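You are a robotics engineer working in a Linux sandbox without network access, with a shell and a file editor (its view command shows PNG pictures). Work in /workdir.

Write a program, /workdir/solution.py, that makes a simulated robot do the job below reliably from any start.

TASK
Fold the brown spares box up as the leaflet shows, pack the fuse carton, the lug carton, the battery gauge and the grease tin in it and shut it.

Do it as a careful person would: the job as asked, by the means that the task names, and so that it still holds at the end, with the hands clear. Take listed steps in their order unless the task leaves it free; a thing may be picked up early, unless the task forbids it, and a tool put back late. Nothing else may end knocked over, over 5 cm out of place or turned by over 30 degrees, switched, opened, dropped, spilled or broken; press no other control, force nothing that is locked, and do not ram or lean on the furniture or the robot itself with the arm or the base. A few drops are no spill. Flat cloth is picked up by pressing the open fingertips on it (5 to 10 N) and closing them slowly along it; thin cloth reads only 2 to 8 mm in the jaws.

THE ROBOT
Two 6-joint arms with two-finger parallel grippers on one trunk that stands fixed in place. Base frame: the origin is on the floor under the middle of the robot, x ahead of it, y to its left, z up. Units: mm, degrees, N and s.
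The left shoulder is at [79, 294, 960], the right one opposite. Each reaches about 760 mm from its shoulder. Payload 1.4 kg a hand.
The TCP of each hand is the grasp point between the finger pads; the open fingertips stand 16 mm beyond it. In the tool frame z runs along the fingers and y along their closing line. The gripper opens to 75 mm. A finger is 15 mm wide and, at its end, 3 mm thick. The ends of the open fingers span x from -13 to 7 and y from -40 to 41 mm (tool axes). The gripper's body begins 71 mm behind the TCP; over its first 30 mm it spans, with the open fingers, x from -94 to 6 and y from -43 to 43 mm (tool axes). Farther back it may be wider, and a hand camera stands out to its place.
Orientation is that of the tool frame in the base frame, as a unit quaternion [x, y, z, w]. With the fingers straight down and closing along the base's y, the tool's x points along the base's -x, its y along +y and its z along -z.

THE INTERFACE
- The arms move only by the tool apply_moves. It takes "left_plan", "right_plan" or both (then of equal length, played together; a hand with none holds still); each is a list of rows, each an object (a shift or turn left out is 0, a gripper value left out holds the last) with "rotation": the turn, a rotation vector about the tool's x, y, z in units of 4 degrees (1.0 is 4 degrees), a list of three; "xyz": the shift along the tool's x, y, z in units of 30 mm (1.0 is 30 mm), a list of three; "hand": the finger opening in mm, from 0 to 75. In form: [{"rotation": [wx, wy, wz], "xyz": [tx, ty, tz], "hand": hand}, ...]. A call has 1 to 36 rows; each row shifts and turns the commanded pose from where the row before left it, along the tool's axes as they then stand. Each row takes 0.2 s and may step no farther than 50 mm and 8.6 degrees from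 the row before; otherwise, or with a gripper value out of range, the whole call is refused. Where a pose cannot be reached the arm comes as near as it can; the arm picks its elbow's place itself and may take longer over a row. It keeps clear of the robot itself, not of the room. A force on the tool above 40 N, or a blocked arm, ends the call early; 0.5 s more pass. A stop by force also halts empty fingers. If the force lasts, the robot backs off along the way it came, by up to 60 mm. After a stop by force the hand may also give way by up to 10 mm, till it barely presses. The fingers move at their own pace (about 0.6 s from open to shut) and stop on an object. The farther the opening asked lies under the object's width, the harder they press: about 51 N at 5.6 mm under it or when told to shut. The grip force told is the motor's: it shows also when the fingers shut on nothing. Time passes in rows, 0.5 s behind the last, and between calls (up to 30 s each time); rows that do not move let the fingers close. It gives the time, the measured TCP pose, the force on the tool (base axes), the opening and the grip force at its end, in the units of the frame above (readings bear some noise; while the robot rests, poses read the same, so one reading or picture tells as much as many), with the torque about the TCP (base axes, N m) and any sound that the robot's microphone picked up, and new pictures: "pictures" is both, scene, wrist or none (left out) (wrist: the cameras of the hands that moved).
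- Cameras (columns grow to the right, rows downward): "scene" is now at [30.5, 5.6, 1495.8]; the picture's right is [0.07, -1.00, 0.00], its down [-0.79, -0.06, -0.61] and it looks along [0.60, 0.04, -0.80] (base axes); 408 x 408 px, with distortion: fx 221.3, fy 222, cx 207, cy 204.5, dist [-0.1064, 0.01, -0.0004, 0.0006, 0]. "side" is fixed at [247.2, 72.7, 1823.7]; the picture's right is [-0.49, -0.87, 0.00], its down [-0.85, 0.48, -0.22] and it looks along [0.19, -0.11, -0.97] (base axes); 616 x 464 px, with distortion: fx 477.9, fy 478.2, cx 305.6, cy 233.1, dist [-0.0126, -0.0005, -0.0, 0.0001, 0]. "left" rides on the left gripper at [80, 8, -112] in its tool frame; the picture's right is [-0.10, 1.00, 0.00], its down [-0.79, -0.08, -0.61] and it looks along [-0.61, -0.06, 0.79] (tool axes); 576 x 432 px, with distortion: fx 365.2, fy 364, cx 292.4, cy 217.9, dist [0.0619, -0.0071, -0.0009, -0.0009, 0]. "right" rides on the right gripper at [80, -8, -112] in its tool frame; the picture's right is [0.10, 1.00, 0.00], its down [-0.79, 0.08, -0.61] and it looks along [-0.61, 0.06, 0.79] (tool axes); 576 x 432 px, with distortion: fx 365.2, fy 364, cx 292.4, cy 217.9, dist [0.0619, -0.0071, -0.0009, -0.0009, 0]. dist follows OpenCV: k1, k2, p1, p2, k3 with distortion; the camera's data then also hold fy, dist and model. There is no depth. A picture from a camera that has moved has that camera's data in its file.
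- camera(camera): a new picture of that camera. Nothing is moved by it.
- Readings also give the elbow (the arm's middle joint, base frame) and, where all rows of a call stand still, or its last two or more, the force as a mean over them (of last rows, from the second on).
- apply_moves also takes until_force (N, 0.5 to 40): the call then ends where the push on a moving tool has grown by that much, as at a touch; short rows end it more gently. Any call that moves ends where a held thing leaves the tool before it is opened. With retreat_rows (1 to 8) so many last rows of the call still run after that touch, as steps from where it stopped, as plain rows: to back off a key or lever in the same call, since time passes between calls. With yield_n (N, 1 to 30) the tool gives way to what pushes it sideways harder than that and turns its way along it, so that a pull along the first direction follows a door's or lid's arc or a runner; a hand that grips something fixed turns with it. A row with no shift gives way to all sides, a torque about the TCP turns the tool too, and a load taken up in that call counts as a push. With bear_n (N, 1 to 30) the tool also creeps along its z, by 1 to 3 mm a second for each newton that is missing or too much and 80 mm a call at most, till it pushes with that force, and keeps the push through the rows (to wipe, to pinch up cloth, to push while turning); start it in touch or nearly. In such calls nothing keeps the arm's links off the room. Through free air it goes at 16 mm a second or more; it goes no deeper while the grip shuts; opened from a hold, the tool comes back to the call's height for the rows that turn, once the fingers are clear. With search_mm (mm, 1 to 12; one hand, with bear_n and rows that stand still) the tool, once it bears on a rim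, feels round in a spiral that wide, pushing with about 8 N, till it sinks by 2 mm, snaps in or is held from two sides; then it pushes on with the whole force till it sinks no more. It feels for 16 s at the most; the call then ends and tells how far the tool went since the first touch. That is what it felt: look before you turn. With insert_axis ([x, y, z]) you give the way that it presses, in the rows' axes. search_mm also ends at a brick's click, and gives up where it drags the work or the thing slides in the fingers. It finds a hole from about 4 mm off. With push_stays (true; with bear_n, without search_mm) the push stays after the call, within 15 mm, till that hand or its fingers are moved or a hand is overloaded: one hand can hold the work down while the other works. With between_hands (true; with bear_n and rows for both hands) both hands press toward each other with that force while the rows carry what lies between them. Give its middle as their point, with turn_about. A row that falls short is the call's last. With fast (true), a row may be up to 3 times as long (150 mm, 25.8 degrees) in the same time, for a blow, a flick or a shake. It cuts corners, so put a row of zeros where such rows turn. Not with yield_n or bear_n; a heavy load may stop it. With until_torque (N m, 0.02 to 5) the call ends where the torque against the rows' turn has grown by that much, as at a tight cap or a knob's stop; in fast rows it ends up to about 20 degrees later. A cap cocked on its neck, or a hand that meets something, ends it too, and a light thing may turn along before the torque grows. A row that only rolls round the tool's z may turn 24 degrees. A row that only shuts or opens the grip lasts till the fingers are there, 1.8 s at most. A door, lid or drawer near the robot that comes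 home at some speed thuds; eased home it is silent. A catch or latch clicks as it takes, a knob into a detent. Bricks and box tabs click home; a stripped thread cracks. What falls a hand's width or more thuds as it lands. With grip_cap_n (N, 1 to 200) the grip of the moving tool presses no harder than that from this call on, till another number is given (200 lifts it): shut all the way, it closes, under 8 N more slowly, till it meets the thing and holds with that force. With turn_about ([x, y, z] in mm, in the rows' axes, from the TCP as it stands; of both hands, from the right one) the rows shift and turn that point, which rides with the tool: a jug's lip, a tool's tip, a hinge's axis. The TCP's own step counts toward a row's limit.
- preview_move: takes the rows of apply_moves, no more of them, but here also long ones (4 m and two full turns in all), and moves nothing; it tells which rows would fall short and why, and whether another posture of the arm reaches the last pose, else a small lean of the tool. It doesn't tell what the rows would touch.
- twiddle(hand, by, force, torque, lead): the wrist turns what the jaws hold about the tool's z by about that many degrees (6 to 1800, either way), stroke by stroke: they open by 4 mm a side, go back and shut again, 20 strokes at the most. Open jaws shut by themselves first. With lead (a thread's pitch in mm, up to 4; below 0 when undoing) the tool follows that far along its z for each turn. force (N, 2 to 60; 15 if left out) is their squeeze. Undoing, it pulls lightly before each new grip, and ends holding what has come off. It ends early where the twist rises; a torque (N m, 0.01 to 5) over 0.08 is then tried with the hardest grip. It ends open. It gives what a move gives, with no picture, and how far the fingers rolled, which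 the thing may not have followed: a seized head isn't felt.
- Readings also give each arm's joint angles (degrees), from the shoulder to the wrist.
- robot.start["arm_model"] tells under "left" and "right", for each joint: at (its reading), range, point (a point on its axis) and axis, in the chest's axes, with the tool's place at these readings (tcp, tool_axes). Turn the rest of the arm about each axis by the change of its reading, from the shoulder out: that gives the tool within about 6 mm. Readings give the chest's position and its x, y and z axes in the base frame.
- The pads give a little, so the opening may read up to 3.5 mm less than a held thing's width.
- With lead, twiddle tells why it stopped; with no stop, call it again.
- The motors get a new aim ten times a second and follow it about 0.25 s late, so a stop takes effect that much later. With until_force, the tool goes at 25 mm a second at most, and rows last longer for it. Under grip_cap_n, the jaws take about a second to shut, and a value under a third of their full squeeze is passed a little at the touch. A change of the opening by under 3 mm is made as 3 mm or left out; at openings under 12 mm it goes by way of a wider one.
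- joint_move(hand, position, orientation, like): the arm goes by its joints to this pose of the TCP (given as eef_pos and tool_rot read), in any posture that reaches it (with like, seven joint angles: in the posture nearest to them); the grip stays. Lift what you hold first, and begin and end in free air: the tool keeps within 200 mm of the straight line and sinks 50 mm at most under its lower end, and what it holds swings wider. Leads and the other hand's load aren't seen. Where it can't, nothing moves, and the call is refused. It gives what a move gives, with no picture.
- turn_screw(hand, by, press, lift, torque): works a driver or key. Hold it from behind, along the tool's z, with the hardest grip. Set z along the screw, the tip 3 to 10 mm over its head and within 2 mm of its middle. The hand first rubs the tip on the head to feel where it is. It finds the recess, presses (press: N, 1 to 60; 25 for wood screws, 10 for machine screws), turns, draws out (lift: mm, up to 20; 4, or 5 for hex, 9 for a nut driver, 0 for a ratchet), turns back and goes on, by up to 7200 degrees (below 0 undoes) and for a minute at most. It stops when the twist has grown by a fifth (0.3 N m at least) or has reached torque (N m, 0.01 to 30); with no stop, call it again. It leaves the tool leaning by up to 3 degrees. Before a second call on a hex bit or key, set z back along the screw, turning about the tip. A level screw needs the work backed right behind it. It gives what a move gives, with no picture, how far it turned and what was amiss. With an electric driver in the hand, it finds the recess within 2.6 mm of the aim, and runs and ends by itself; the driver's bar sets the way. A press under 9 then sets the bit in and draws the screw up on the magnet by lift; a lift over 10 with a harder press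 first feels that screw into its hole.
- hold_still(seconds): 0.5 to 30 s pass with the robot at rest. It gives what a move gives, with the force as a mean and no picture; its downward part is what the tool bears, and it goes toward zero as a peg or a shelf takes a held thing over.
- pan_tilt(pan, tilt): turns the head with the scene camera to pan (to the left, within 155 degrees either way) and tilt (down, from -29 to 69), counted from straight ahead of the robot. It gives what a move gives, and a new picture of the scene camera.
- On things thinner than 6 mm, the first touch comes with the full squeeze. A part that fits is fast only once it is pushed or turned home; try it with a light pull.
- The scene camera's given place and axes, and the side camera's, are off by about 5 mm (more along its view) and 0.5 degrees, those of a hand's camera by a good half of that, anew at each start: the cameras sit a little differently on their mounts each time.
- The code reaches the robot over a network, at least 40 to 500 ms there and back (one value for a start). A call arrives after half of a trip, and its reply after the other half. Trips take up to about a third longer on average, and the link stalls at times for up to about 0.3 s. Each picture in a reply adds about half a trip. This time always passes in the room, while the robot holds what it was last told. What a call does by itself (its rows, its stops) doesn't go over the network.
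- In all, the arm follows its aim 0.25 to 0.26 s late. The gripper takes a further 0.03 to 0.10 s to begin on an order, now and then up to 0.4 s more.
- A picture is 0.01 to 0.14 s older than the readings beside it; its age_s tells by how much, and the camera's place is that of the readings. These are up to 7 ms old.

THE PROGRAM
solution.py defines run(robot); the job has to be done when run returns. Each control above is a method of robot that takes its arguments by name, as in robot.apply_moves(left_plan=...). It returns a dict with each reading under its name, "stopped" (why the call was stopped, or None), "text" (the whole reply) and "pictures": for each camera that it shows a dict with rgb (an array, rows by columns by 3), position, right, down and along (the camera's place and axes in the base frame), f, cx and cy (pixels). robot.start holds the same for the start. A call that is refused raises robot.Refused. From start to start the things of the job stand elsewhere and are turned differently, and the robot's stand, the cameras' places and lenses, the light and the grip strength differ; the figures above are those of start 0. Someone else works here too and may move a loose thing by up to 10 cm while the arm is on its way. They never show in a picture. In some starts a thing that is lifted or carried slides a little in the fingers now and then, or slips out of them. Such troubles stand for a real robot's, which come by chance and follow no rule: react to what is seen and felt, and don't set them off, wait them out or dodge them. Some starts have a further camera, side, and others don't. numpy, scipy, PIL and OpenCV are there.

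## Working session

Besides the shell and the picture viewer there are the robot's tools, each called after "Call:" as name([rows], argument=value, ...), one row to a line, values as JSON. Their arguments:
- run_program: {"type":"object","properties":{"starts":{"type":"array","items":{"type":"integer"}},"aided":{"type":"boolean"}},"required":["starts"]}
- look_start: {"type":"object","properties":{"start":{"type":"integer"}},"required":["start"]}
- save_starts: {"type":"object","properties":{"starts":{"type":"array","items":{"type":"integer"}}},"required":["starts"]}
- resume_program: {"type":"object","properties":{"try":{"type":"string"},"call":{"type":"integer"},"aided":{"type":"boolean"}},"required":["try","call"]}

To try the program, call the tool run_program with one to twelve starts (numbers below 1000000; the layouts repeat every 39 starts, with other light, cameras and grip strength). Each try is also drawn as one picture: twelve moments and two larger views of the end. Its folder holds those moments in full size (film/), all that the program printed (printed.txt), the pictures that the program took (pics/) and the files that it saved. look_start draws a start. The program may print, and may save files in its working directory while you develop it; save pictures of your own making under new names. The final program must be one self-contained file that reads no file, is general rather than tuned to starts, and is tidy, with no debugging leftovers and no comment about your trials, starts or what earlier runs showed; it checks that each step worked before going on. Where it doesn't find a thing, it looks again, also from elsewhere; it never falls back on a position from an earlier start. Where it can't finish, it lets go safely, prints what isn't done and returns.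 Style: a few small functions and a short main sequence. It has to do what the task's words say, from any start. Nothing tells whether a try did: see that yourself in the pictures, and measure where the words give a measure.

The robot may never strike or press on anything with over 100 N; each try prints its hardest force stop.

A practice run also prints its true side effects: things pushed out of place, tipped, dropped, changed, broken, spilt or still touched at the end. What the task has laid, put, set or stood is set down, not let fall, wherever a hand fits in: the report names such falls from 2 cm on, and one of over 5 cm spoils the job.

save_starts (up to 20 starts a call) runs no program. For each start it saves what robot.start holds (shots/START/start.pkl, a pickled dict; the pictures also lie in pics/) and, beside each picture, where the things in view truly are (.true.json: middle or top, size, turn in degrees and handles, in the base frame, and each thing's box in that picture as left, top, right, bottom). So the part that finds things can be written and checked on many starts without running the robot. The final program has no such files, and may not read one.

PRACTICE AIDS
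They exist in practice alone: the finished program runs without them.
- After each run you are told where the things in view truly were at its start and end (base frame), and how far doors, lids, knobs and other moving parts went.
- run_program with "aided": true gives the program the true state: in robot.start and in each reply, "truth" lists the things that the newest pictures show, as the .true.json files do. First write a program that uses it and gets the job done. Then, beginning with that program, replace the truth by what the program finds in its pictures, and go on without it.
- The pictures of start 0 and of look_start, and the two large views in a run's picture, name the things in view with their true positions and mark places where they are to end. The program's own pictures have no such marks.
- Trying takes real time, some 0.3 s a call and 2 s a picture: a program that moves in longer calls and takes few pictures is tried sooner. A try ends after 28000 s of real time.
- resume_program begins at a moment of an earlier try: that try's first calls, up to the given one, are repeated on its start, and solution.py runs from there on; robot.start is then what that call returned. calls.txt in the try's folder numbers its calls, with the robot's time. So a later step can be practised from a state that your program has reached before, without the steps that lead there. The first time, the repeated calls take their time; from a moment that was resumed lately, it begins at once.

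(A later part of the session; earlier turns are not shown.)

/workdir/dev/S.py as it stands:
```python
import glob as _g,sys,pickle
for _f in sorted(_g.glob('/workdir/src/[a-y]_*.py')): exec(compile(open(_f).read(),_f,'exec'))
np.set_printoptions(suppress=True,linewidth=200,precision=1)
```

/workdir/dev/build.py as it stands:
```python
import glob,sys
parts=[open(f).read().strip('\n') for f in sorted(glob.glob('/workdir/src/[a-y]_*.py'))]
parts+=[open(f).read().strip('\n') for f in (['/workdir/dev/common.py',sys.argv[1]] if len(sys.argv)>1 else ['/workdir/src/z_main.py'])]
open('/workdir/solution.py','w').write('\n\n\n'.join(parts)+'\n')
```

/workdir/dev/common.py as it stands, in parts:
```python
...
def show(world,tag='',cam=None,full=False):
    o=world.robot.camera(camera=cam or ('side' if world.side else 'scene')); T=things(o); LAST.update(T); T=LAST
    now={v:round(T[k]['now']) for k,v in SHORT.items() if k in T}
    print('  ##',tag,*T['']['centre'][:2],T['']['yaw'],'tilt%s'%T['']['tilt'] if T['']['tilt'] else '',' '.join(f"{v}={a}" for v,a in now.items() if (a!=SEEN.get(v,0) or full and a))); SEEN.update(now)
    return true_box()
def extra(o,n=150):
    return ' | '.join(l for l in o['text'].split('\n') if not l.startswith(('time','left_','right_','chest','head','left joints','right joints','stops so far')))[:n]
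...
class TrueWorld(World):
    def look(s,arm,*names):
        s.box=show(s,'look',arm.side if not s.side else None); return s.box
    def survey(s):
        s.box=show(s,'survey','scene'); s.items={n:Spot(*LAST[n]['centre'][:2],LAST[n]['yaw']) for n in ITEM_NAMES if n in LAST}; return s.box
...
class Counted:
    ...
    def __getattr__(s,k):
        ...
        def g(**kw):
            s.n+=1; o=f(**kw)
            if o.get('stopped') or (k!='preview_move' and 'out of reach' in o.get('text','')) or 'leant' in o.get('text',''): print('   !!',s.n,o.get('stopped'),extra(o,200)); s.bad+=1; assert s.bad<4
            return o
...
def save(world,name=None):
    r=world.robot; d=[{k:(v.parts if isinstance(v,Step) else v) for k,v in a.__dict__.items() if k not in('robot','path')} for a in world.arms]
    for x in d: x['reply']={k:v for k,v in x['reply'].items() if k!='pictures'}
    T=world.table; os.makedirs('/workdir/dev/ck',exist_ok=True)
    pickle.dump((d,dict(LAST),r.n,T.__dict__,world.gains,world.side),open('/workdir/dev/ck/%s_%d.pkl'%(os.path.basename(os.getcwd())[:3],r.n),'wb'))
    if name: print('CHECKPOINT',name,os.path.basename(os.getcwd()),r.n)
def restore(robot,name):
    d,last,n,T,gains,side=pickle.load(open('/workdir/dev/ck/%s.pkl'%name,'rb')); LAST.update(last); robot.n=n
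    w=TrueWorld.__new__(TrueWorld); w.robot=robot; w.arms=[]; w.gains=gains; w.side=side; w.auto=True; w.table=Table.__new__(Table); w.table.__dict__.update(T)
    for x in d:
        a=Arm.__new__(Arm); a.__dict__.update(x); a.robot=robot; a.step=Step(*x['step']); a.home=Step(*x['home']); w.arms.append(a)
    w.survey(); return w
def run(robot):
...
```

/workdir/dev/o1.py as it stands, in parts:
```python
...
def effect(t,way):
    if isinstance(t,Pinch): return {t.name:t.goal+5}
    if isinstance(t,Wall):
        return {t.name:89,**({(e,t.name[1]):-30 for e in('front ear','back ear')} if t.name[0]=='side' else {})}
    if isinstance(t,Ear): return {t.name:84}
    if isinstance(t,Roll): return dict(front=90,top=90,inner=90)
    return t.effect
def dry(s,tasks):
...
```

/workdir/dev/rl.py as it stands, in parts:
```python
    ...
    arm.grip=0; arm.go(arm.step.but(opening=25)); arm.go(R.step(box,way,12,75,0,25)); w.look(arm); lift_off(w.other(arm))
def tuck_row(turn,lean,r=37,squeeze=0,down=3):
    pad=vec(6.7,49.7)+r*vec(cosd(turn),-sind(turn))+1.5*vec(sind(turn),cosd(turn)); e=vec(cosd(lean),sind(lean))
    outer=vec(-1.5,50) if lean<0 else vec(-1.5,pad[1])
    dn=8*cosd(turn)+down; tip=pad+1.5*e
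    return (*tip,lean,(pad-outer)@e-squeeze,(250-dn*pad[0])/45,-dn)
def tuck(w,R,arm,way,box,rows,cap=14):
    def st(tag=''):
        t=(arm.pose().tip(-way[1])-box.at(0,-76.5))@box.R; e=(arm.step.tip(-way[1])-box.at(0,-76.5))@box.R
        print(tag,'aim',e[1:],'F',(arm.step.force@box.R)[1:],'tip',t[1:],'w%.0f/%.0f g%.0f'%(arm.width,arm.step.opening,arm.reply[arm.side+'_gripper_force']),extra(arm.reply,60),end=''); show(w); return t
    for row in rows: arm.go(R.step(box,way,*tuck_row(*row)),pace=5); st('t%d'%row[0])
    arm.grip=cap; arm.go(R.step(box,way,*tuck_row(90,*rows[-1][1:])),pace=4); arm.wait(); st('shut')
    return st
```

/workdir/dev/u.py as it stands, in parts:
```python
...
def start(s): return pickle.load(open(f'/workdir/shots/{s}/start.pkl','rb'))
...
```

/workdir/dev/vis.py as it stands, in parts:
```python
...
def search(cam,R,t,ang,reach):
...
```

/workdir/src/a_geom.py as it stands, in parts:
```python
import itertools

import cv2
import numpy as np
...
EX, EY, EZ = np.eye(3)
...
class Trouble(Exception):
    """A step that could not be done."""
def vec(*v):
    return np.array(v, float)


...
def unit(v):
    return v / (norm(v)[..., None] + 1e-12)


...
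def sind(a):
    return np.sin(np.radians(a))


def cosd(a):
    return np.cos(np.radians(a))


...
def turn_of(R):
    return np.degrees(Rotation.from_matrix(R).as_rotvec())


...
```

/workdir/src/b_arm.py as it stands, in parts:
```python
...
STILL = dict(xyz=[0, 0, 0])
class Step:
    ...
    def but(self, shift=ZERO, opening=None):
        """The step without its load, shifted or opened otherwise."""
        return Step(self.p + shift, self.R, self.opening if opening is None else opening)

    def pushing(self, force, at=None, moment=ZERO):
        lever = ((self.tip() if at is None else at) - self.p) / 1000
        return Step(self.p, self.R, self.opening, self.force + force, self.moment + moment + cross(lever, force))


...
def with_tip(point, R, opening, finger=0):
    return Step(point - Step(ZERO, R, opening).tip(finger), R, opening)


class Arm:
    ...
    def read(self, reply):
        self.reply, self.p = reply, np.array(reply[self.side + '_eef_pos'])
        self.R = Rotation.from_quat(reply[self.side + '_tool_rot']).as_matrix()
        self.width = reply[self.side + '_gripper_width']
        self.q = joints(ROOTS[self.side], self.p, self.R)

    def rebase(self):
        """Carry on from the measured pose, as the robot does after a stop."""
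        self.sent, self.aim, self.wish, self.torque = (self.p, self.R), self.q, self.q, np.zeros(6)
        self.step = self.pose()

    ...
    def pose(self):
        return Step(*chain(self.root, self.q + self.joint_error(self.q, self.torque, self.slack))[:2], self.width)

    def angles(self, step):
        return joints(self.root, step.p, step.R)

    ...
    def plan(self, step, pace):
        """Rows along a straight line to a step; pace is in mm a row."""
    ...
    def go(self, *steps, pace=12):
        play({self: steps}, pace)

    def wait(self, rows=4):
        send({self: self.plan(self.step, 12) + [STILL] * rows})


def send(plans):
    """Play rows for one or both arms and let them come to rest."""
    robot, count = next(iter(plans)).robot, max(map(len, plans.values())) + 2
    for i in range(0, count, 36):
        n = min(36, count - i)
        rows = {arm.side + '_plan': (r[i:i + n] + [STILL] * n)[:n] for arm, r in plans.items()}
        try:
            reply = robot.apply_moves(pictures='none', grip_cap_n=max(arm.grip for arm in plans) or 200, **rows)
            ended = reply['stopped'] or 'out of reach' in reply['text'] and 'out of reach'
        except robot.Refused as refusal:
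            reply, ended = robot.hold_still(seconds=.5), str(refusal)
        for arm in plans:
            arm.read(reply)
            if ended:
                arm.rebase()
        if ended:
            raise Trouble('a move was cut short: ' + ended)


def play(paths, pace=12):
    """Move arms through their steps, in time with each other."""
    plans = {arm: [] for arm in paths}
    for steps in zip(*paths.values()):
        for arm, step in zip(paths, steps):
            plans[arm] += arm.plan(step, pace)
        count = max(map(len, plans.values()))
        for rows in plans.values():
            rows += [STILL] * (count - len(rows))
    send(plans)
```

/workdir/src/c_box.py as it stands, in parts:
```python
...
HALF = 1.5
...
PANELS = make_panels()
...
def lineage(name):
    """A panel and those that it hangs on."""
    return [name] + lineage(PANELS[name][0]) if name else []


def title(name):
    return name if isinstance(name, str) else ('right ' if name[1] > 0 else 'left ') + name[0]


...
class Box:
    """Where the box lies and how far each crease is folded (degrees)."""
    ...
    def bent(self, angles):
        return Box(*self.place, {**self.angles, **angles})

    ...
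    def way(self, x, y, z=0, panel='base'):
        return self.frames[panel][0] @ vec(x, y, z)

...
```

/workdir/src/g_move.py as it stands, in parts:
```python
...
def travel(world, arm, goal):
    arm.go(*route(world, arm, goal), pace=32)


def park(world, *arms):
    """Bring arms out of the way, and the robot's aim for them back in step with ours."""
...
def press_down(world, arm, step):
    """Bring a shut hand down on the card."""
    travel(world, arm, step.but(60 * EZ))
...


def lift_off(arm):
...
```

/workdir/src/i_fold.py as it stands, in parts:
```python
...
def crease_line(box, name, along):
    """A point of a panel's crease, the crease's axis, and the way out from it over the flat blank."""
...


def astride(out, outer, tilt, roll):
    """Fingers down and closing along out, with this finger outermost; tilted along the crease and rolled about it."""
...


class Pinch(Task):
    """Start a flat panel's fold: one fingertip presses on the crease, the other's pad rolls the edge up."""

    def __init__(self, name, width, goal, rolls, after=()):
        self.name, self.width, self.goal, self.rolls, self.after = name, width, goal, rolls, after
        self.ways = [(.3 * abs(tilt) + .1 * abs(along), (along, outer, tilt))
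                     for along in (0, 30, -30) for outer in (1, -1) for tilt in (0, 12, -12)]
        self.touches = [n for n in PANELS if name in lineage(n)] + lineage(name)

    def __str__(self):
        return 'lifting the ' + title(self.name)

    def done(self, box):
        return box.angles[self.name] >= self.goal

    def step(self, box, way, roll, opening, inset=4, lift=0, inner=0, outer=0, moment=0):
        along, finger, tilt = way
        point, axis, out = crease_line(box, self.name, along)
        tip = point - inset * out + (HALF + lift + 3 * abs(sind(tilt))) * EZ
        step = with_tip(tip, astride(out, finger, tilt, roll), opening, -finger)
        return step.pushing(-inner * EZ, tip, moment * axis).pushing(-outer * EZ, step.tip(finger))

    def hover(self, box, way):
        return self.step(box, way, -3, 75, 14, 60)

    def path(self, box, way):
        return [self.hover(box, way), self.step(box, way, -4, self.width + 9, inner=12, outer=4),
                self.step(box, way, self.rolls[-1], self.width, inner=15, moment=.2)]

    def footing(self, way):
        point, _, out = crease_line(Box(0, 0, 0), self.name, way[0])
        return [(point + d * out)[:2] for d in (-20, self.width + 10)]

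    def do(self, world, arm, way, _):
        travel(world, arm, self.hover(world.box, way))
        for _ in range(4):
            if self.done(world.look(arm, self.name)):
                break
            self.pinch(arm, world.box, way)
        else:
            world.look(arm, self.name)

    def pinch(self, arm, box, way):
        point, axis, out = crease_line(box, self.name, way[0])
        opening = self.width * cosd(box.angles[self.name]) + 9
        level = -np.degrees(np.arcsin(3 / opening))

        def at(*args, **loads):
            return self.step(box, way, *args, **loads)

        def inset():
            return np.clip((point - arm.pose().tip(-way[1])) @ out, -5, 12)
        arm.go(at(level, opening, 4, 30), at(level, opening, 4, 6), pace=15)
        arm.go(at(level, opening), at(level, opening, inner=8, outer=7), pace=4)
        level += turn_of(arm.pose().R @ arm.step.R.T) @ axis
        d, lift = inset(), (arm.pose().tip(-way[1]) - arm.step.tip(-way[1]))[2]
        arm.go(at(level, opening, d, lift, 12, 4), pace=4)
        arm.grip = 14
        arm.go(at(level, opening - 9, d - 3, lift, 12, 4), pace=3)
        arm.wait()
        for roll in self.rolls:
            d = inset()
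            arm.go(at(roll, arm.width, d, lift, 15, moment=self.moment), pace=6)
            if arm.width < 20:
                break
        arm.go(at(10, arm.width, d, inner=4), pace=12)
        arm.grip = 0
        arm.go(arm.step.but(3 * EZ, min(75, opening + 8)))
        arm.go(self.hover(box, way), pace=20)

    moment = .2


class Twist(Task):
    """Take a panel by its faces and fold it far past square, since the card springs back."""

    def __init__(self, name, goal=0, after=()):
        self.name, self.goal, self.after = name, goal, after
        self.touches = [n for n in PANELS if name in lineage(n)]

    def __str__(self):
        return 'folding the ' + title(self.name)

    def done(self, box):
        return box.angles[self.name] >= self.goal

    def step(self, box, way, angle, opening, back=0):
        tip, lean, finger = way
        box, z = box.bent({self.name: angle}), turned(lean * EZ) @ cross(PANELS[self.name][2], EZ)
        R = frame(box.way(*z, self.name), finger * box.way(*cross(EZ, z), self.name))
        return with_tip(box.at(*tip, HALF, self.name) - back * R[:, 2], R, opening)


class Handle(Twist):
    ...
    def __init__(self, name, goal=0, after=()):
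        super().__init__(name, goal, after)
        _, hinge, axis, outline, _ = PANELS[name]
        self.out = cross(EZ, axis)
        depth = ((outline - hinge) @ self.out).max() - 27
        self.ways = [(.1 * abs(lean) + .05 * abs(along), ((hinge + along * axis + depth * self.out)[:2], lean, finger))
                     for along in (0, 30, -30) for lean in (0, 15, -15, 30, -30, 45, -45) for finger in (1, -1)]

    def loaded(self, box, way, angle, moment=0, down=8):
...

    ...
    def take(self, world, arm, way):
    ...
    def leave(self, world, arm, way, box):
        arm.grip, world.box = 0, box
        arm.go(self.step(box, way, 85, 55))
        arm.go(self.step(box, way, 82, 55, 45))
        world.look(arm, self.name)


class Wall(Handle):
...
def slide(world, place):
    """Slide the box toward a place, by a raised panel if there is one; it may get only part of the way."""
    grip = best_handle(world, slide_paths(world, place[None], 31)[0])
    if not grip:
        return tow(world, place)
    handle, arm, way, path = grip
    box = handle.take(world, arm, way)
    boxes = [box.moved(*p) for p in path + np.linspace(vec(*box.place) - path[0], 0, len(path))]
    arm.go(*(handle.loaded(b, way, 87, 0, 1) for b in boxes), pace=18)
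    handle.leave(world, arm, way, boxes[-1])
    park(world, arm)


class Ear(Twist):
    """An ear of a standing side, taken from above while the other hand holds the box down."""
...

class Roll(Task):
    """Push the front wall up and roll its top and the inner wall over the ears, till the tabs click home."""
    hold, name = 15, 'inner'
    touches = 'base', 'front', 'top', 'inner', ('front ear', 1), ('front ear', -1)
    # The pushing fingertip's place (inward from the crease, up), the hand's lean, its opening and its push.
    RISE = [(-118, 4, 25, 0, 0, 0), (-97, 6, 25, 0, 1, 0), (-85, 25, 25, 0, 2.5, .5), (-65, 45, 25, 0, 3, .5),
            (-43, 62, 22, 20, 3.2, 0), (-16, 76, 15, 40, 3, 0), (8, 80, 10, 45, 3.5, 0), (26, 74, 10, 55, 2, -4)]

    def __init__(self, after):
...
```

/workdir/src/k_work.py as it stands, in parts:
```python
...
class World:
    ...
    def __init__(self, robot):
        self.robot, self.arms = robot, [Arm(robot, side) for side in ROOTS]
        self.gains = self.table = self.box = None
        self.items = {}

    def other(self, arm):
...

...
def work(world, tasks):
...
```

```bash
cd /workdir && python3 - <<'EOF'
import re
p='src/b_arm.py'; s=open(p).read()
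i=s.index("def send(plans):")
s=s[:i]+'''def send(plans):
    """Play rows for one or both arms and let them come to rest; gives the row at which card left the jaws, if any."""
    robot, count = next(iter(plans)).robot, max(map(len, plans.values())) + 2
    for i in range(0, count, 36):
        n = min(36, count - i)
        rows = {arm.side + '_plan': (r[i:i + n] + [STILL] * n)[:n] for arm, r in plans.items()}
        try:
            reply = robot.apply_moves(pictures='none', grip_cap_n=max(arm.grip for arm in plans) or 200, **rows)
            ended = reply['stopped'] or 'out of reach' in reply['text'] and 'out of reach'
        except robot.Refused as refusal:
            reply, ended = robot.hold_still(seconds=.5), str(refusal)
        for arm in plans:
            arm.read(reply)
            if ended:
                arm.rebase()
        slipped = ended and re.search(r'row (\\d+).*left the tool', ended)
        if slipped:
            return i + int(slipped[1])
        if ended:
            raise Trouble('a move was cut short: ' + ended)


def play(paths, pace=12):
    """Move arms through their steps, in time with each other."""
    for _ in range(3):
        plans, ends = {arm: [] for arm in paths}, []
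        for steps in zip(*paths.values()):
            for arm, step in zip(paths, steps):
                plans[arm] += arm.plan(step, pace)
            ends.append(max(map(len, plans.values())))
            for rows in plans.values():
                rows += [STILL] * (ends[-1] - len(rows))
        stop = send(plans)
        if not stop:
            return
        paths = {arm: steps[np.searchsorted(ends[:-1], stop):] for arm, steps in paths.items()}
'''
s=s.replace("""    def wait(self, rows=4):
        send({self: self.plan(self.step, 12) + [STILL] * rows})
""","""    def wait(self, rows=4):
        self.go(*[self.step] * rows)
""")
open(p,'w').write(s)
p='src/a_geom.py'; s=open(p).read(); s=s.replace("import itertools\n","import itertools\nimport re\n"); open(p,'w').write(s)
p='dev/common.py'; s=open(p).read(); s=s.replace("s.bad+=1; assert s.bad<4","s.bad+='left the tool' not in (o.get('stopped') or ''); assert s.bad<4").replace("print('   !!',s.n,o.get('stopped'),extra(o,200))","print('   !!',s.n,extra(o,120))"); open(p,'w').write(s)
p='dev/rl.py'; s=open(p).read()
i=s.index("def tuck_row"); j=s.index("def tuck(")
s=s[:i]+'''def tuck_row(turn,lean,down,r=33,squeeze=0):
    pad=vec(6.7,49.7)+r*vec(cosd(turn),-sind(turn))+1.5*vec(sind(turn),cosd(turn)); e=vec(cosd(lean),sind(lean))
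    outer=vec(-1.5,50) if lean<0 else vec(-1.5,pad[1]); tip=pad+1.5*e
    return (*tip,lean,(pad-outer)@e-squeeze,max(0,(250-down*pad[0])/45),-down)
'''+s[j:]
open(p,'w').write(s)
EOF
cat dev/rl.py > dev/t19.py; cat >> dev/t19.py <<'EOF'
def trial(robot):
    w=restore(robot,'048_751'); R=Roll([]); arm=w.arms[0]; way=(0,1,0); box=w.box
    st=tuck(w,R,arm,way,box,[(30,4,6.5),(45,0,6),(56,-5,5),(65,-8,4),(73,-10,3),(80,-10,3),(86,-10,3)])
    s=arm.step; arm.go(s.pushing(-8*EZ),pace=4); st('down')
    arm.grip=0; arm.go(arm.step.but(opening=30)); st('open'); arm.go(R.step(box,way,12,75,0,30)); w.look(arm); save(w,'tucked')
EOF
python3 dev/build.py dev/t19.py
```

```text
(no output)
```

Call:
resume_program(try="048_start0", call=751, aided=true)

```text
start 0: the program ran to its end; ended at 1727 s after 27 calls; force stops 0; side effects: none; picture: runs/050_start0/film.png
truly, at the start (base frame, mm): brown spares box middle [416.0, 65.0, 741.0], turned -169.0 degrees; fuse carton middle [366.0, 419.0, 749.0], turned 59.0 degrees; brown spares box inside top [416.0, 64.0, 743.0], turned -169.0 degrees; lug carton middle [524.0, 359.0, 750.0], turned -31.0 degrees; battery gauge middle [457.0, -380.0, 750.0], turned 108.0 degrees; grease tin middle [522.0, -293.0, 749.0], turned 139.0 degrees; brown spares box inner wall middle [385.0, 217.0, 741.0], turned to 0.0 degrees (shut 90.0, open 0.0); brown spares box wall top middle [390.0, 191.0, 741.0], turned to -0.0 degrees (shut 90.0, open 0.0); brown spares box front wall middle [396.0, 164.0, 741.0], turned to -0.0 degrees (shut 90.0, open 0.0); brown spares box right front ear middle [277.0, 142.0, 741.0], turned to -0.0 degrees (shut 90.0, open 0.0); brown spares box right side middle [297.0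, 42.0, 741.0], turned to 0.0 degrees (shut 90.0, open 0.0); brown spares box left front ear middle [514.0, 189.0, 741.0], turned to -0.0 degrees (shut 90.0, open 0.0); brown spares box left side middle [534.0, 89.0, 741.0], turned to 0.0 degrees (shut 90.0, open 0.0); brown spares box back wall middle [435.0, -33.0, 741.0], turned to -0.0 degrees (shut 90.0, open 0.0); brown spares box right back ear middle [317.0, -57.0, 741.0], turned to 0.0 degrees (shut 90.0, open 0.0); brown spares box left back ear middle [553.0, -9.0, 741.0], turned to 0.0 degrees (shut 90.0, open 0.0)
truly, at the end (base frame, mm): brown spares box middle [341.0, 37.0, 742.0], turned 173.0 degrees; fuse carton middle [366.0, 419.0, 749.0], turned 59.0 degrees; brown spares box inside top [341.0, 35.0, 743.0], turned 173.0 degrees; lug carton middle [524.0, 359.0, 750.0], turned -31.0 degrees; battery gauge middle [457.0, -380.0, 750.0], turned 108.0 degrees; grease tin middle [522.0, -293.0, 749.0], turned 139.0 degrees; brown spares box inner wall middle [351.0, 117.0, 793.0], turned to 51.8 degrees (shut 90.0, open 0.0); brown spares box back wall middle [329.0, -64.0, 742.0], turned to -0.1 degrees (shut 90.0, open 0.0); brown spares box wall top middle [353.0, 141.0, 783.0], turned to 57.5 degrees (shut 90.0, open 0.0); brown spares box right back ear middle [263.0, -29.0, 766.0], turned to 87.0 degrees (shut 90.0, open 0.0); brown spares box front wall middle [352.0, 127.0, 761.0], turned to 52.3 degrees (shut 90.0, open 0.0); brown spares box left back ear middle [401.0, -46.0, 765.0], turned to 85.6 degrees (shut 90.0, open 0.0); brown spares box right side middle [245.0, 48.0, 766.0], turned to 89.9 degrees (shut 90.0, open 0.0); brown spares box left side middle [437.0, 25.0, 766.0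], turned to 90.2 degrees (shut 90.0, open 0.0); brown spares box lid middle [318.0, -158.0, 741.0], turned to 0.1 degrees (shut 90.0, open 0.0); brown spares box right lid wing middle [208.0, -148.0, 742.0], turned to 0.2 degrees (shut 90.0, open 0.0)
truly, parts that move: brown spares box inner wall turns from 90 (shut) to 0 (open) degrees: 0 at the start, 0 to 90.9 on the way, 51.8 at the end; brown spares box wall top turns from 90 (shut) to 0 (open) degrees: -0 at the start, -0 to 98.3 on the way, 57.5 at the end; brown spares box front wall turns from 90 (shut) to 0 (open) degrees: -0 at the start, -0 to 90.5 on the way, 52.3 at the end; brown spares box right front ear turns from 90 (shut) to 0 (open) degrees: -0 at the start, -0 to -0 on the way, -0 at the end; brown spares box right side turns from 90 (shut) to 0 (open) degrees: 0 at the start, 0 to 90.1 on the way, 89.9 at the end; brown spares box left front ear turns from 90 (shut) to 0 (open) degrees: -0 at the start, -0 to -0 on the way, -0 at the end; brown spares box left side turns from 90 (shut) to 0 (open) degrees: 0 at the start, 0 to 90.4 on the way, 90.2 at the end; brown spares box back wall turns from 90 (shut) to 0 (open) degrees: -0 at the start, -0.1 to 0.8 on the way, -0.1 at the end
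```

```bash
cd /workdir; dev/p 300 | sed 's/np.float64//g; s/array//g' | head -60
```

```text
  ## survey 340.0 30.0 172.0  iw=13 wt=97 fw=90 rfe=90 lfe=92 rbe=87 lbe=86 rs=90 ls=90
t30 aim [37.5 34.6] F [ 0.4 -6.5] tip [38.2 33.3] w37/37 g1   ##  340.0 30.0 172.0  iw=23 wt=98
t45 aim [32.6 27.4] F [ 1.4 -6. ] tip [34.8 26.3] w34/33 g2   ##  340.0 30.0 172.0  iw=36
   !! 757 stopped in row 5 (left hand): the held thing left the tool; the commanded pose is now the measured one
t56 aim [27.9 23. ] F [ 2.6 -5. ] tip [35.9 21.2] w30/30 g3   ##  339.0 24.0 173.0  iw=48
   !! 760 stopped in row 5 (left hand): the held thing left the tool; the commanded pose is now the measured one
t65 aim [23.5 20.2] F [ 3.6 -4. ] tip [39.2 18.9] w26/27 g3   ##  339.0 16.0 173.0  iw=55
t73 aim [19.3 18.3] F [ 4.4 -3. ] tip [43.1 18.1] w26/24 g3   ##  339.0 12.0 173.0  iw=56
   !! 765 stopped in row 3 (left hand): the held thing left the tool; the commanded pose is now the measured one
t80 aim [15.4 17.2] F [ 4.6 -3. ] tip [46.5 16.9] w21/21 g4   ##  339.0 2.0 173.0  iw=78 wt=86 fw=89
t86 aim [12.  16.6] F [ 4.9 -3. ] tip [45.4 16.8] w18/18 g6   ##  339.0 1.0 173.0  iw=89 wt=78 fw=90
shut aim [ 9.7 16.4] F [ 5. -3.] tip [44.7 16.7] w18/15 g10   ##  339.0 1.0 173.0  iw=91 wt=77
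down aim [ 9.7 16.4] F [  5. -11.] tip [45.  17.9] w17/15 g11   ##  339.0 1.0 173.0  
open aim [16.9 15.2] F [0. 0.] tip [20.8 15.3] w28/30 g2   ##  342.0 33.0 173.0 tilt1 iw=78 wt=83 fw=88 bw=1
  ## look 341.0 37.0 173.0  iw=52 wt=58 fw=52 bw=0
CHECKPOINT tucked 050_start0 778
```

```bash
cd /workdir && python3 - <<'EOF'
p='src/b_arm.py'; s=open(p).read()
s=s.replace("""        for arm in plans:
            arm.read(reply)
            if ended:
                arm.rebase()
""","""        for arm in next(iter(plans)).pair:
            arm.read(reply)
            if ended:
                arm.rebase()
""")
s=s.replace("""        stop = send(plans)
        if not stop:
            return
        paths = {arm: steps[np.searchsorted(ends[:-1], stop):] for arm, steps in paths.items()}
""","""        held = {other: other.step for other in arm.pair if other not in paths}
        stop = send(plans)
        if not stop:
            return
        for other, step in held.items():
            send({other: other.plan(step, 6)})
        paths = {arm: steps[np.searchsorted(ends[:-1], stop):] for arm, steps in paths.items()}
""")
open(p,'w').write(s)
p='src/k_work.py'; s=open(p).read()
s=s.replace("""        self.gains = self.table""","""        for arm in self.arms:
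            arm.pair = self.arms
        self.gains = self.table""")
open(p,'w').write(s)
p='dev/common.py'; s=open(p).read()
s=s.replace("if k not in('robot','path')","if k not in('robot','path','pair')").replace("w.arms.append(a)\n","w.arms.append(a); a.pair=w.arms\n")
open(p,'w').write(s)
EOF
cat dev/rl.py > dev/t19.py; cat >> dev/t19.py <<'EOF'
def trial(robot):
    w=restore(robot,'048_751'); R=Roll([]); arm=w.arms[0]; way=(0,1,0); box=w.box
    st=tuck(w,R,arm,way,box,[(30,4,6.5),(45,0,6),(56,-5,5),(68,-8,4),(80,-10,3)],cap=20); save(w,'shut')
    for cap in (30,45):
        arm.grip=cap; arm.wait(); st('cap%d'%cap)
    for lean in (-16,-22):
        arm.go(R.step(box,way,*tuck_row(90,lean,3)),pace=4); st('lean%d'%lean)
    for cap in (25,14):
        arm.grip=cap; arm.wait(); st('cap%d'%cap)
    arm.grip=0; arm.go(arm.step.but(opening=35)); st('open'); arm.go(R.step(box,way,12,75,0,35)); w.look(arm); save(w,'tucked')
EOF
python3 dev/build.py dev/t19.py
```

```text
(no output)
```

Call:
resume_program(try="048_start0", call=751, aided=true)

```text
start 0: the program ran to its end; ended at 1736 s after 34 calls; force stops 0; side effects: spares is still touched; picture: runs/051_start0/film.png
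truly, at the start (base frame, mm): brown spares box middle [416.0, 65.0, 741.0], turned -169.0 degrees; fuse carton middle [366.0, 419.0, 749.0], turned 59.0 degrees; brown spares box inside top [416.0, 64.0, 743.0], turned -169.0 degrees; lug carton middle [524.0, 359.0, 750.0], turned -31.0 degrees; battery gauge middle [457.0, -380.0, 750.0], turned 108.0 degrees; grease tin middle [522.0, -293.0, 749.0], turned 139.0 degrees; brown spares box inner wall middle [385.0, 217.0, 741.0], turned to 0.0 degrees (shut 90.0, open 0.0); brown spares box wall top middle [390.0, 191.0, 741.0], turned to -0.0 degrees (shut 90.0, open 0.0); brown spares box front wall middle [396.0, 164.0, 741.0], turned to -0.0 degrees (shut 90.0, open 0.0); brown spares box right front ear middle [277.0, 142.0, 741.0], turned to -0.0 degrees (shut 90.0, open 0.0); brown spares box right side middle [297.0, 42.0, 741.0], turned to 0.0 degrees (shut 90.0, open 0.0); brown spares box left front ear middle [514.0, 189.0, 741.0], turned to -0.0 degrees (shut 90.0, open 0.0); brown spares box left side middle [534.0, 89.0, 741.0], turned to 0.0 degrees (shut 90.0, open 0.0); brown spares box back wall middle [435.0, -33.0, 741.0], turned to -0.0 degrees (shut 90.0, open 0.0); brown spares box right back ear middle [317.0, -57.0, 741.0], turned to 0.0 degrees (shut 90.0, open 0.0); brown spares box left back ear middle [553.0, -9.0, 741.0], turned to 0.0 degrees (shut 90.0, open 0.0)
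truly, at the end (base frame, mm): brown spares box middle [341.0, 25.0, 741.0], turned 172.0 degrees; fuse carton middle [366.0, 419.0, 749.0], turned 59.0 degrees; brown spares box inside top [341.0, 24.0, 743.0], turned 172.0 degrees; lug carton middle [524.0, 359.0, 750.0], turned -31.0 degrees; battery gauge middle [457.0, -380.0, 750.0], turned 108.0 degrees; grease tin middle [522.0, -293.0, 749.0], turned 139.0 degrees; brown spares box wall top middle [351.0, 98.0, 790.0], turned to 80.2 degrees (shut 90.0, open 0.0); brown spares box back wall middle [326.0, -74.0, 742.0], turned to 0.2 degrees (shut 90.0, open 0.0); brown spares box front wall middle [352.0, 101.0, 766.0], turned to 89.5 degrees (shut 90.0, open 0.0); brown spares box inner wall middle [351.0, 94.0, 767.0], turned to 98.8 degrees (shut 90.0, open 0.0); brown spares box right back ear middle [261.0, -38.0, 765.0], turned to 87.0 degrees (shut 90.0, open 0.0); brown spares box left back ear middle [399.0, -59.0, 765.0], turned to 85.6 degrees (shut 90.0, open 0.0); brown spares box right side middle [245.0, 39.0, 766.0], turned to 90.3 degrees (shut 90.0, open 0.0); brown spares box left side middle [436.0, 11.0, 766.0], turned to 90.5 degrees (shut 90.0, open 0.0); brown spares box lid middle [312.0, -169.0, 742.0], turned to -0.3 degrees (shut 90.0, open 0.0); brown spares box right lid wing middle [203.0, -156.0, 742.0], turned to 0.2 degrees (shut 90.0, open 0.0)
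truly, parts that move: brown spares box inner wall turns from 90 (shut) to 0 (open) degrees: 0 at the start, 0 to 111.3 on the way, 98.8 at the end; brown spares box wall top turns from 90 (shut) to 0 (open) degrees: -0 at the start, -0 to 98.3 on the way, 80.2 at the end; brown spares box front wall turns from 90 (shut) to 0 (open) degrees: -0 at the start, -0 to 90.6 on the way, 89.5 at the end; brown spares box right front ear turns from 90 (shut) to 0 (open) degrees: -0 at the start, -0 to -0 on the way, -0 at the end; brown spares box right side turns from 90 (shut) to 0 (open) degrees: 0 at the start, 0 to 90.3 on the way, 90.3 at the end; brown spares box left front ear turns from 90 (shut) to 0 (open) degrees: -0 at the start, -0 to -0 on the way, -0 at the end; brown spares box left side turns from 90 (shut) to 0 (open) degrees: 0 at the start, 0 to 90.5 on the way, 90.5 at the end; brown spares box back wall turns from 90 (shut) to 0 (open) degrees: -0 at the start, -0 to 4.7 on the way, 0.2 at the end
```

```bash
cd /workdir; dev/p 300 | sed 's/np.float64//g; s/array//g' | head -60
```

```text
  ## survey 340.0 30.0 172.0  iw=13 wt=97 fw=90 rfe=90 lfe=92 rbe=87 lbe=86 rs=90 ls=90
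t30 aim [37.5 34.6] F [ 0.4 -6.5] tip [38.2 33.4] w37/37 g1   ##  340.0 30.0 172.0  iw=23 wt=98
t45 aim [32.6 27.4] F [ 1.4 -6. ] tip [34.3 24.3] w33/33 g5   ##  340.0 30.0 172.0  iw=39
   !! 757 stopped in row 5 (left hand): the held thing left the tool; the commanded pose is now the measured one
t56 aim [27.9 23. ] F [ 2.6 -5. ] tip [31.6 19.5] w31/30 g3   ##  340.0 30.0 172.0  iw=49 wt=97
   !! 761 stopped in row 4 (left hand): the held thing left the tool; the commanded pose is now the measured one
t68 aim [21.9 19.5] F [ 3.7 -4. ] tip [25.8 18.1] w26/26 g5   ##  339.0 30.0 172.0  iw=58 wt=98
t80 aim [15.4 17.2] F [ 4.6 -3. ] tip [25.2 17.8] w25/21 g15   ##  340.0 30.0 172.0  iw=61 wt=96 fw=91
shut aim [ 9.7 16.4] F [ 5. -3.] tip [26.  17.5] w25/15 g18   ##  340.0 29.0 172.0  iw=62 wt=95
CHECKPOINT shut 051_start0 769
cap30 aim [ 9.7 16.4] F [ 5. -3.] tip [23.1 18.1] w21/15 g26   ##  340.0 29.0 172.0  iw=82 wt=82
cap45 aim [ 9.7 16.4] F [ 5. -3.] tip [14.2 19.4] w11/15 g34   ##  340.0 28.0 172.0  iw=111 wt=69 fw=90
lean-16 aim [ 9.6 16.3] F [ 5. -3.] tip [14.7 27.5] w12/19 g51   ##  341.0 27.0 172.0 tilt4 iw=108 wt=72 fw=91 bw=4
lean-22 aim [ 9.6 16.1] F [ 5. -3.] tip [15.4 29.1] w14/21 g51   ##  341.0 26.0 172.0 tilt5 iw=101 wt=79 bw=5
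cap25 aim [ 9.6 16.1] F [ 5. -3.] tip [15.1 23.1] w16/21 g27 heard: click, click  ##  341.0 26.0 172.0 tilt2 iw=100 wt=80 fw=90 bw=2
cap14 aim [ 9.6 16.1] F [ 5. -3.] tip [15.3 18.3] w18/21 g16   ##  341.0 25.0 172.0 tilt1 bw=1
open aim [15.9 13.6] F [0. 0.] tip [16.1 10.9] w36/35 g0   ##  341.0 25.0 172.0  iw=99 bw=0
  ## look 341.0 25.0 172.0  
CHECKPOINT tucked 051_start0 785
```

```bash
cd /workdir
python3 - <<'EOF'
p='src/i_fold.py'; s=open(p).read()
i=s.index("class Pinch(Task):"); j=s.index("class Twist(Task):")
s=s[:i]+'''class Pinch(Task):
    """Start a flat panel's fold: one fingertip presses beside the crease, the other's pad rolls the edge up."""

    def __init__(self, name, width, goal, after=(), roll=45, inset=8):
        self.name, self.width, self.goal, self.after, self.roll, self.inset = name, width, goal, after, roll, inset
        self.ways = [(.1 * abs(along), (along, outer)) for along in (0, 24, -24) for outer in (1, -1)]
        self.touches = [n for n in PANELS if name in lineage(n)] + lineage(name)

    def __str__(self):
        return 'lifting the ' + title(self.name)

    def done(self, box):
        return box.angles[self.name] >= self.goal

    def step(self, box, way, roll, opening, inset, lift=0, inner=0, outer=0, moment=0):
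        along, finger = way
        point, axis, out = crease_line(box, self.name, along)
        tip = point - inset * out + (HALF + lift) * EZ
        step = with_tip(tip, astride(out, finger, 0, roll), opening, -finger)
        return step.pushing(-inner * EZ, tip, moment * axis).pushing(-outer * EZ, step.tip(finger))

    def hover(self, box, way):
        return self.step(box, way, -3, 75, 14, 60)

    def path(self, box, way):
        return [self.hover(box, way), self.step(box, way, -4, self.width + 12, self.inset, 0, 15, 3),
                self.step(box, way, self.roll, self.width, 0, 0, 16, 0, .25)]

    def footing(self, way):
        point, _, out = crease_line(Box(0, 0, 0), self.name, way[0])
        return [(point + d * out)[:2] for d in (-20, self.width + 10)]

    def do(self, world, arm, way, _):
        travel(world, arm, self.hover(world.box, way))
        for _ in range(5):
            if self.done(world.look(arm, self.name)):
                return
            self.pinch(arm, world.box, way)
        world.look(arm, self.name)

    def pinch(self, arm, box, way):
        point, axis, out = crease_line(box, self.name, way[0])
        span = self.width * cosd(box.angles[self.name]) - HALF
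        opening, d = span + self.inset + 5, self.inset
        level = -np.degrees(np.arcsin(3 / opening))

        def at(*args):
            return self.step(box, way, *args)

        def inset():
            return np.clip((point - arm.pose().tip(-way[1])) @ out, -5, 20)
        arm.go(at(level, opening, d, 30), at(level, opening, d, 8), pace=15)
        d += self.inset - inset()
        arm.go(at(level, opening, d, 5), at(level, opening, d), at(level, opening, d, 0, 8, 7), pace=4)
        level += turn_of(arm.pose().R @ arm.step.R.T) @ axis
        d, lift = inset(), (arm.pose().tip(-way[1]) - arm.step.tip(-way[1]))[2]
        arm.go(at(level, opening, d, lift, 15, 3), pace=4)
        arm.grip = 13
        arm.go(*[at(level, span + d, d, lift, 15, 3)] * 3, pace=3)
        d = inset()
        arm.go(at(level + 2, arm.width, d, lift, 16, 0, .12), at(self.roll, arm.width, d, lift, 16, 0, .25), pace=30)
        d = inset()
        arm.go(at(self.roll / 2, arm.width, d, lift, 8), pace=25)
        arm.grip = 0
        arm.go(at(self.roll / 2, opening + 4, d, lift, 2), at(10, opening + 4, d, 20), pace=8)
        arm.go(self.hover(box, way), pace=20)


'''+s[j:]
s=s.replace("depth = ((outline - hinge) @ self.out).max() - 27","depth = max(19, ((outline - hinge) @ self.out).max() - 27)")
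s=s.replace("""        arm.go(self.step(box, way, 85, 55))
        arm.go(self.step(box, way, 82, 55, 45))""","""        arm.go(self.step(box, way, 89, 55))
        arm.go(self.step(box, way, 85, 55, 45))""")
s=s.replace("""    arm.go(*(handle.loaded(b, way, 87, 0, 1) for b in boxes), pace=18)
""","""    arm.go(*(handle.loaded(b, way, 89, 0, 1).pushing(.8 * unit(b.t - a.t)) for a, b in zip(boxes, boxes[1:])), pace=18)
""")
i=s.index("class Roll(Task):")
s=s[:i].rstrip()+'\n'
open(p,'w').write(s)
open('src/j_roll.py','w').write('''class Push(Task):
    """Push panels up and over with one fingertip, while the other hand holds the base down.

    A row is the fingertip's place (inward from the base's crease, up), the hand's outward lean, its opening,
    and its force (inward, up)."""
    ways = [(.15 * abs(tilt) + .1 * abs(x), (x, outer, tilt))
            for x in (0, 25, -25) for outer in (1, -1) for tilt in (0, 15, -15)]

    def step(self, box, way, inward, up, lean, opening=0, push=0, rise=0):
        x, outer, tilt = way
        out, tip = box.way(0, self.end), box.at(x, self.end * (76.5 - inward), up)
        return with_tip(tip, astride(out, outer, tilt, -lean), opening, -outer).pushing(rise * EZ - push * out, tip)


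class Roll(Push):
    """The front wall goes up, and its top and the inner wall over the ears, till the tabs click home."""
    hold, end = 15, -1
    touches = 'base', 'front', 'top', 'inner', ('front ear', 1), ('front ear', -1)
    RISE = [(-97, 23, 25, 0, 1.8, 1.5), (-77, 47, 25, 0, 3.5, 1.4), (-52, 64, 25, 0, 3.8, .2), (-25, 75, 20, 20, 3.8, -1.1),
            (1, 77, 15, 40, 3.2, -2.2), (23, 72, 12, 48, 2.4, -3.6), (39, 61, 10, 52, 1.2, -5.6), (42, 47, 8, 52, .3, -6.4),
            (38, 35, 4, 46, .6, -6.5), (33, 27, -2, 46, 1.4, -6.3)]

    def __init__(self, after):
        self.after, self.clicked = after, False

    def __str__(self):
        return 'rolling the front wall over'

    def done(self, box):
        return box.angles['front'] > 80 and box.angles['top'] + box.angles['inner'] > 165

    def path(self, box, way):
        rows = [(-120, 50, 25), (-120, 4, 25)] + self.RISE[1::2] + [(10, 17, -22, 18, 3, -12), (12, 75, 0, 35)]
        return [self.step(box, way, *row) for row in rows]

    def footing(self, way):
        return [(way[0], y) for y in (-200, 0, 70)]

    def holds(self, way):
        return [(x, y) for y in (45, 62, 25) for x in (0, 50, -50)]

    def do(self, world, arm, way, hold):
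        press_down(world, world.other(arm), hold)
        travel(world, arm, self.path(world.box, way)[0])
        box = world.look(arm, 'top')

        def go(*rows, pace=6):
            arm.go(*(self.step(box, way, *row) for row in rows), pace=pace)
            return 'click' in arm.reply['text']
        _, edge, height = (box.at(0, -178, HALF, 'inner') - box.t) @ box.R
        go((edge + 57, max(4, height - 11) + 6, 25), pace=15)
        go((edge + 57, max(4, height - 11), 25), (edge + 74, max(4, height - 11), 25, 0, 1), *self.RISE)
        for _ in range(3):
            arm.grip = 50
            go(*[(10, 17, -10, 15, 4, -4)] * 5, pace=4)
            clicked = go((10, 17, -10, 15, 3, -12), (10, 17, -22, 18, 3, -12), pace=4)
            for arm.grip in (25, 14):
                clicked |= go(*[(10, 17, -22, 18, 3, -12)] * 3)
            if clicked:
                break
            go((10, 17, -10, 15, 4, -2))
        arm.grip = 0
        go((12, 17, -20, 35))
        go((12, 75, 0, 35), pace=12)
        world.look(arm, 'front', 'top', 'inner')
        lift_off(world.other(arm))


class Lift(Handle):
    """Raise the lid off the table by its flap."""
    hold = 10

    def __init__(self, after):
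        super().__init__('flap', 0, after)
        self.touches = ['flap']

    def __str__(self):
        return 'raising the lid'

    def done(self, box):
        return box.angles['back'] + box.angles['lid'] > 17

    def raised(self, box, way, angle, force=1.5):
        box = box.bent({'back': .85 * angle, 'lid': .15 * angle})
        return self.step(box, way, 85, 3).pushing(force * box.way(0, 0, 1, 'lid'))

    def path(self, box, way):
        return super().path(box, way)[::2] + [self.raised(box, way, angle) for angle in (35, 66)]

    def holds(self, way):
        return [(x, y) for y in (30, 0, 55) for x in (0, 45, -45)]

    def do(self, world, arm, way, hold):
        press_down(world, world.other(arm), hold)
        box = self.take(world, arm, way)
        arm.go(*(self.raised(box, way, angle) for angle in np.linspace(6, 66, 11)), pace=10)
        arm.go(*(self.raised(box, way, angle, 0) for angle in (54, 42, 30)))
        arm.grip = 0
        arm.go(arm.step.but(opening=55))
        arm.go(arm.step.but(-45 * arm.step.R[:, 2]))
        world.look(arm, 'back', 'lid')
        lift_off(world.other(arm))


def fold_tasks():
    turns = (120, .15), (135, .2), (148, .3), (155, 1)
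    lifts = [Pinch(('side', s), 48, 45) for s in (1, -1)]
    sides = [Wall(lift.name, 84, [lift], turns) for lift in lifts]
    ears = [Ear((name, s), 76, sides) for name in ('front ear', 'back ear') for s in (1, -1)]
    top = Pinch('top', 53.3, 12, ears[:2], 32, 11)
    front = Roll(ears[:2] + [top])
    starts = [Pinch(name, 39.2, 45, [front]) for name in ('flap', ('wing', 1), ('wing', -1))]
    tucks = [Wall(start.name, 82, [start], turns) for start in starts]
    return lifts + sides + ears + [top, front] + starts + tucks + [Lift(ears + tucks)]
''')
EOF
cat > dev/t20.py <<'EOF'
def trial(robot):
    w=restore(robot,'051_785'); lift_off(w.arms[1]); park(w,*w.arms); w.survey()
    work(w,fold_tasks()); show(w,'end',full=True); save(w,'lifted')
EOF
python3 dev/build.py dev/t20.py; cd dev; sed -i "s/    return t.effect/    if isinstance(t,Lift): return dict(back=28)\n    return t.effect/; s/if isinstance(t,Wall):/if isinstance(t,Wall):/" o1.py; time python3 o1.py 0 1 3
```

```text
0 e274 19s nd5 T [336,50,-169] Pl Wl [436,150,-198] Pl [396,150,-197] Wr El [396,50,-183] el El er Pl Rl Pr Pr Wr Wr [336,0,-153] Pr Wl Lr
1 e198 14s nd5 Pl [400,100,176] Pl Wl [380,200,161 fus] Wr El [320,100,191] el er Pl Rl Pr Pr Pr Wr Wl Wl [380,200,192] El [380,150,192] Lr
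3 e198 10s nd5 Pl [360,50,11] Pl Wl [320,250,86] Wl [360,50,-3 gre] er el [420,-100,10 bat] Er Er Pr Rr Pl Pl Pl Wl [314,-99,-24*] Wl Wr Ll
real	0m43.555s
user	0m42.181s
sys	0m1.484s
```

Call:
resume_program(try="051_start0", call=785, aided=true)

```text
start 0: the program ran to its end; ended at 3744 s after 903 calls; force stops 1, the hardest at 40 N; side effects: none; picture: runs/052_start0/film.png
truly, at the start (base frame, mm): brown spares box middle [416.0, 65.0, 741.0], turned -169.0 degrees; fuse carton middle [366.0, 419.0, 749.0], turned 59.0 degrees; brown spares box inside top [416.0, 64.0, 743.0], turned -169.0 degrees; lug carton middle [524.0, 359.0, 750.0], turned -31.0 degrees; battery gauge middle [457.0, -380.0, 750.0], turned 108.0 degrees; grease tin middle [522.0, -293.0, 749.0], turned 139.0 degrees; brown spares box inner wall middle [385.0, 217.0, 741.0], turned to 0.0 degrees (shut 90.0, open 0.0); brown spares box wall top middle [390.0, 191.0, 741.0], turned to -0.0 degrees (shut 90.0, open 0.0); brown spares box front wall middle [396.0, 164.0, 741.0], turned to -0.0 degrees (shut 90.0, open 0.0); brown spares box right front ear middle [277.0, 142.0, 741.0], turned to -0.0 degrees (shut 90.0, open 0.0); brown spares box right side middle [297.0, 42.0, 741.0], turned to 0.0 degrees (shut 90.0, open 0.0); brown spares box left front ear middle [514.0, 189.0, 741.0], turned to -0.0 degrees (shut 90.0, open 0.0); brown spares box left side middle [534.0, 89.0, 741.0], turned to 0.0 degrees (shut 90.0, open 0.0); brown spares box back wall middle [435.0, -33.0, 741.0], turned to -0.0 degrees (shut 90.0, open 0.0); brown spares box right back ear middle [317.0, -57.0, 741.0], turned to 0.0 degrees (shut 90.0, open 0.0); brown spares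 box left back ear middle [553.0, -9.0, 741.0], turned to 0.0 degrees (shut 90.0, open 0.0)
truly, at the end (base frame, mm): brown spares box middle [554.0, 24.0, 741.0], turned 113.0 degrees; fuse carton middle [366.0, 419.0, 749.0], turned 59.0 degrees; brown spares box inside top [553.0, 24.0, 743.0], turned 113.0 degrees; lug carton middle [524.0, 359.0, 750.0], turned -31.0 degrees; battery gauge middle [457.0, -380.0, 750.0], turned 108.0 degrees; grease tin middle [522.0, -293.0, 749.0], turned 139.0 degrees; brown spares box left lid wing middle [417.0, -133.0, 798.0], turned to 91.2 degrees (shut 90.0, open 0.0); brown spares box lid flap middle [321.0, -74.0, 821.0], turned to 84.7 degrees (shut 90.0, open 0.0)
truly, parts that move: brown spares box inner wall turns from 90 (shut) to 0 (open) degrees: 0 at the start, 0 to 111.3 on the way, 98 at the end; brown spares box wall top turns from 90 (shut) to 0 (open) degrees: -0 at the start, -0 to 98.3 on the way, 81 at the end; brown spares box front wall turns from 90 (shut) to 0 (open) degrees: -0 at the start, -0 to 90.6 on the way, 89.5 at the end; brown spares box right front ear turns from 90 (shut) to 0 (open) degrees: -0 at the start, -0 to -0 on the way, -0 at the end; brown spares box right side turns from 90 (shut) to 0 (open) degrees: 0 at the start, 0 to 90.3 on the way, 89.7 at the end; brown spares box left front ear turns from 90 (shut) to 0 (open) degrees: -0 at the start, -0 to -0 on the way, -0 at the end; brown spares box left side turns from 90 (shut) to 0 (open) degrees: 0 at the start, 0 to 90.5 on the way, 88.6 at the end; brown spares box back wall turns from 90 (shut) to 0 (open) degrees: -0 at the start, -0.2 to 55.7 on the way, 18.8 at the end
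```

```bash
cd /workdir; dev/p 200 | sed 's/np.float64//g; s/array//g' | head -90
```

```text
  ## survey 341.0 25.0 172.0  iw=99 wt=80 fw=90 rfe=90 lfe=92 rbe=87 lbe=86 rs=90 ls=90
  ## survey 341.0 25.0 172.0  
DO lifting the flap right (-24, -1) 
   call 791 t 1750 cpu 0
  ## look 341.0 25.0 172.0  
  ## look 341.0 22.0 172.0  flap=7
  ## look 341.0 20.0 172.0  flap=26
  ## look 341.0 17.0 172.0  flap=40
  ## look 340.0 16.0 172.0  flap=68
DO lifting the left wing right (0, -1) 
   call 830 t 1825 cpu 1
  ## look 340.0 16.0 172.0  
  ## look 340.0 16.0 172.0  lw=5
  ## look 339.0 16.0 172.0  lw=6
  ## look 337.0 16.0 171.0  lw=5
  ## look 336.0 16.0 171.0  lw=6
  ## look 336.0 16.0 172.0  lw=7
DO lifting the left wing right (0, -1) 
   call 878 t 1921 cpu 1
  ## look 336.0 16.0 172.0  
  ## look 334.0 16.0 172.0  lw=5
  ## look 333.0 17.0 171.0  lw=7
  ## look 333.0 17.0 171.0  lw=26
  ## look 333.0 17.0 171.0  lw=39
  ## look 332.0 17.0 171.0  lw=67
DRAG [332.  17. 171.] -> [540.   0. 126.] []
   call 926 t 2017 cpu 5
  ## look 332.0 17.0 171.0  
  ## look 545.0 -3.0 126.0  
  ## survey 545.0 -3.0 126.0  flap=67
DO lifting the right wing right (24, 1) 
   call 937 t 2050 cpu 5
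  ## look 545.0 -3.0 126.0  
  ## look 545.0 -2.0 126.0  
  ## look 546.0 -1.0 126.0  
  ## look 545.0 0.0 125.0  
  ## look 545.0 1.0 125.0  
  ## look 545.0 2.0 125.0  
DO lifting the right wing right (24, 1) 
   call 985 t 2149 cpu 6
  ## look 545.0 2.0 125.0  
  ## look 544.0 4.0 125.0  
  ## look 543.0 5.0 124.0  
  ## look 543.0 5.0 124.0  
  ## look 543.0 7.0 124.0  iw=98
  ## look 543.0 8.0 124.0  
DO lifting the right wing right (24, 1) 
   call 1033 t 2247 cpu 6
  ## look 543.0 8.0 124.0  
  ## look 541.0 11.0 123.0  
  ## look 540.0 13.0 122.0  
  ## look 540.0 13.0 122.0  
  ## look 540.0 15.0 122.0  
  ## look 540.0 16.0 121.0  
DO lifting the right wing right (24, 1) 
   call 1081 t 2346 cpu 6
  ## look 540.0 16.0 121.0  
  ## look 539.0 17.0 121.0  
  ## look 538.0 19.0 120.0  wt=81
  ## look 537.0 21.0 120.0  
  ## look 536.0 24.0 119.0  
  ## look 535.0 26.0 119.0  
DO lifting the right wing right (24, 1) 
   call 1129 t 2443 cpu 6
  ## look 535.0 26.0 119.0  
  ## look 534.0 28.0 118.0  
  ## look 533.0 30.0 118.0  
  ## look 532.0 32.0 117.0  
  ## look 531.0 35.0 116.0  
   !! 1173 stopped in row 2 (right hand): the force on the tool passed its limit at 40 N (the readings are from after the stop); th
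again: a move was cut short: stopped in row 2 (right hand): the force on the tool passed its limit at 40 N (the readings are from after the stop); the commanded pose is now the measured one
  ## survey 530.0 38.0 116.0  
DO lifting the right wing right (24, 1) 
   call 1178 t 2541 cpu 7
  ## look 530.0 38.0 116.0  
  ## look 530.0 38.0 115.0  
  ## look 530.0 39.0 115.0  
  ## look 530.0 41.0 114.0  
  ## look 530.0 42.0 114.0  
  ## look 530.0 42.0 114.0  
DO lifting the right wing right (24, 1) 
   call 1226 t 2642 cpu 7
  ## look 530.0 42.0 114.0  
  ## look 529.0 43.0 113.0  
  ## look 529.0 43.0 113.0  
  ## look 528.0 44.0 112.0  
  ## look 528.0 45.0 112.0  
  ## look 527.0 45.0 111.0  
DO lifting the right wing right (24, 1) 
   call 1274 t 2743 cpu 7
```

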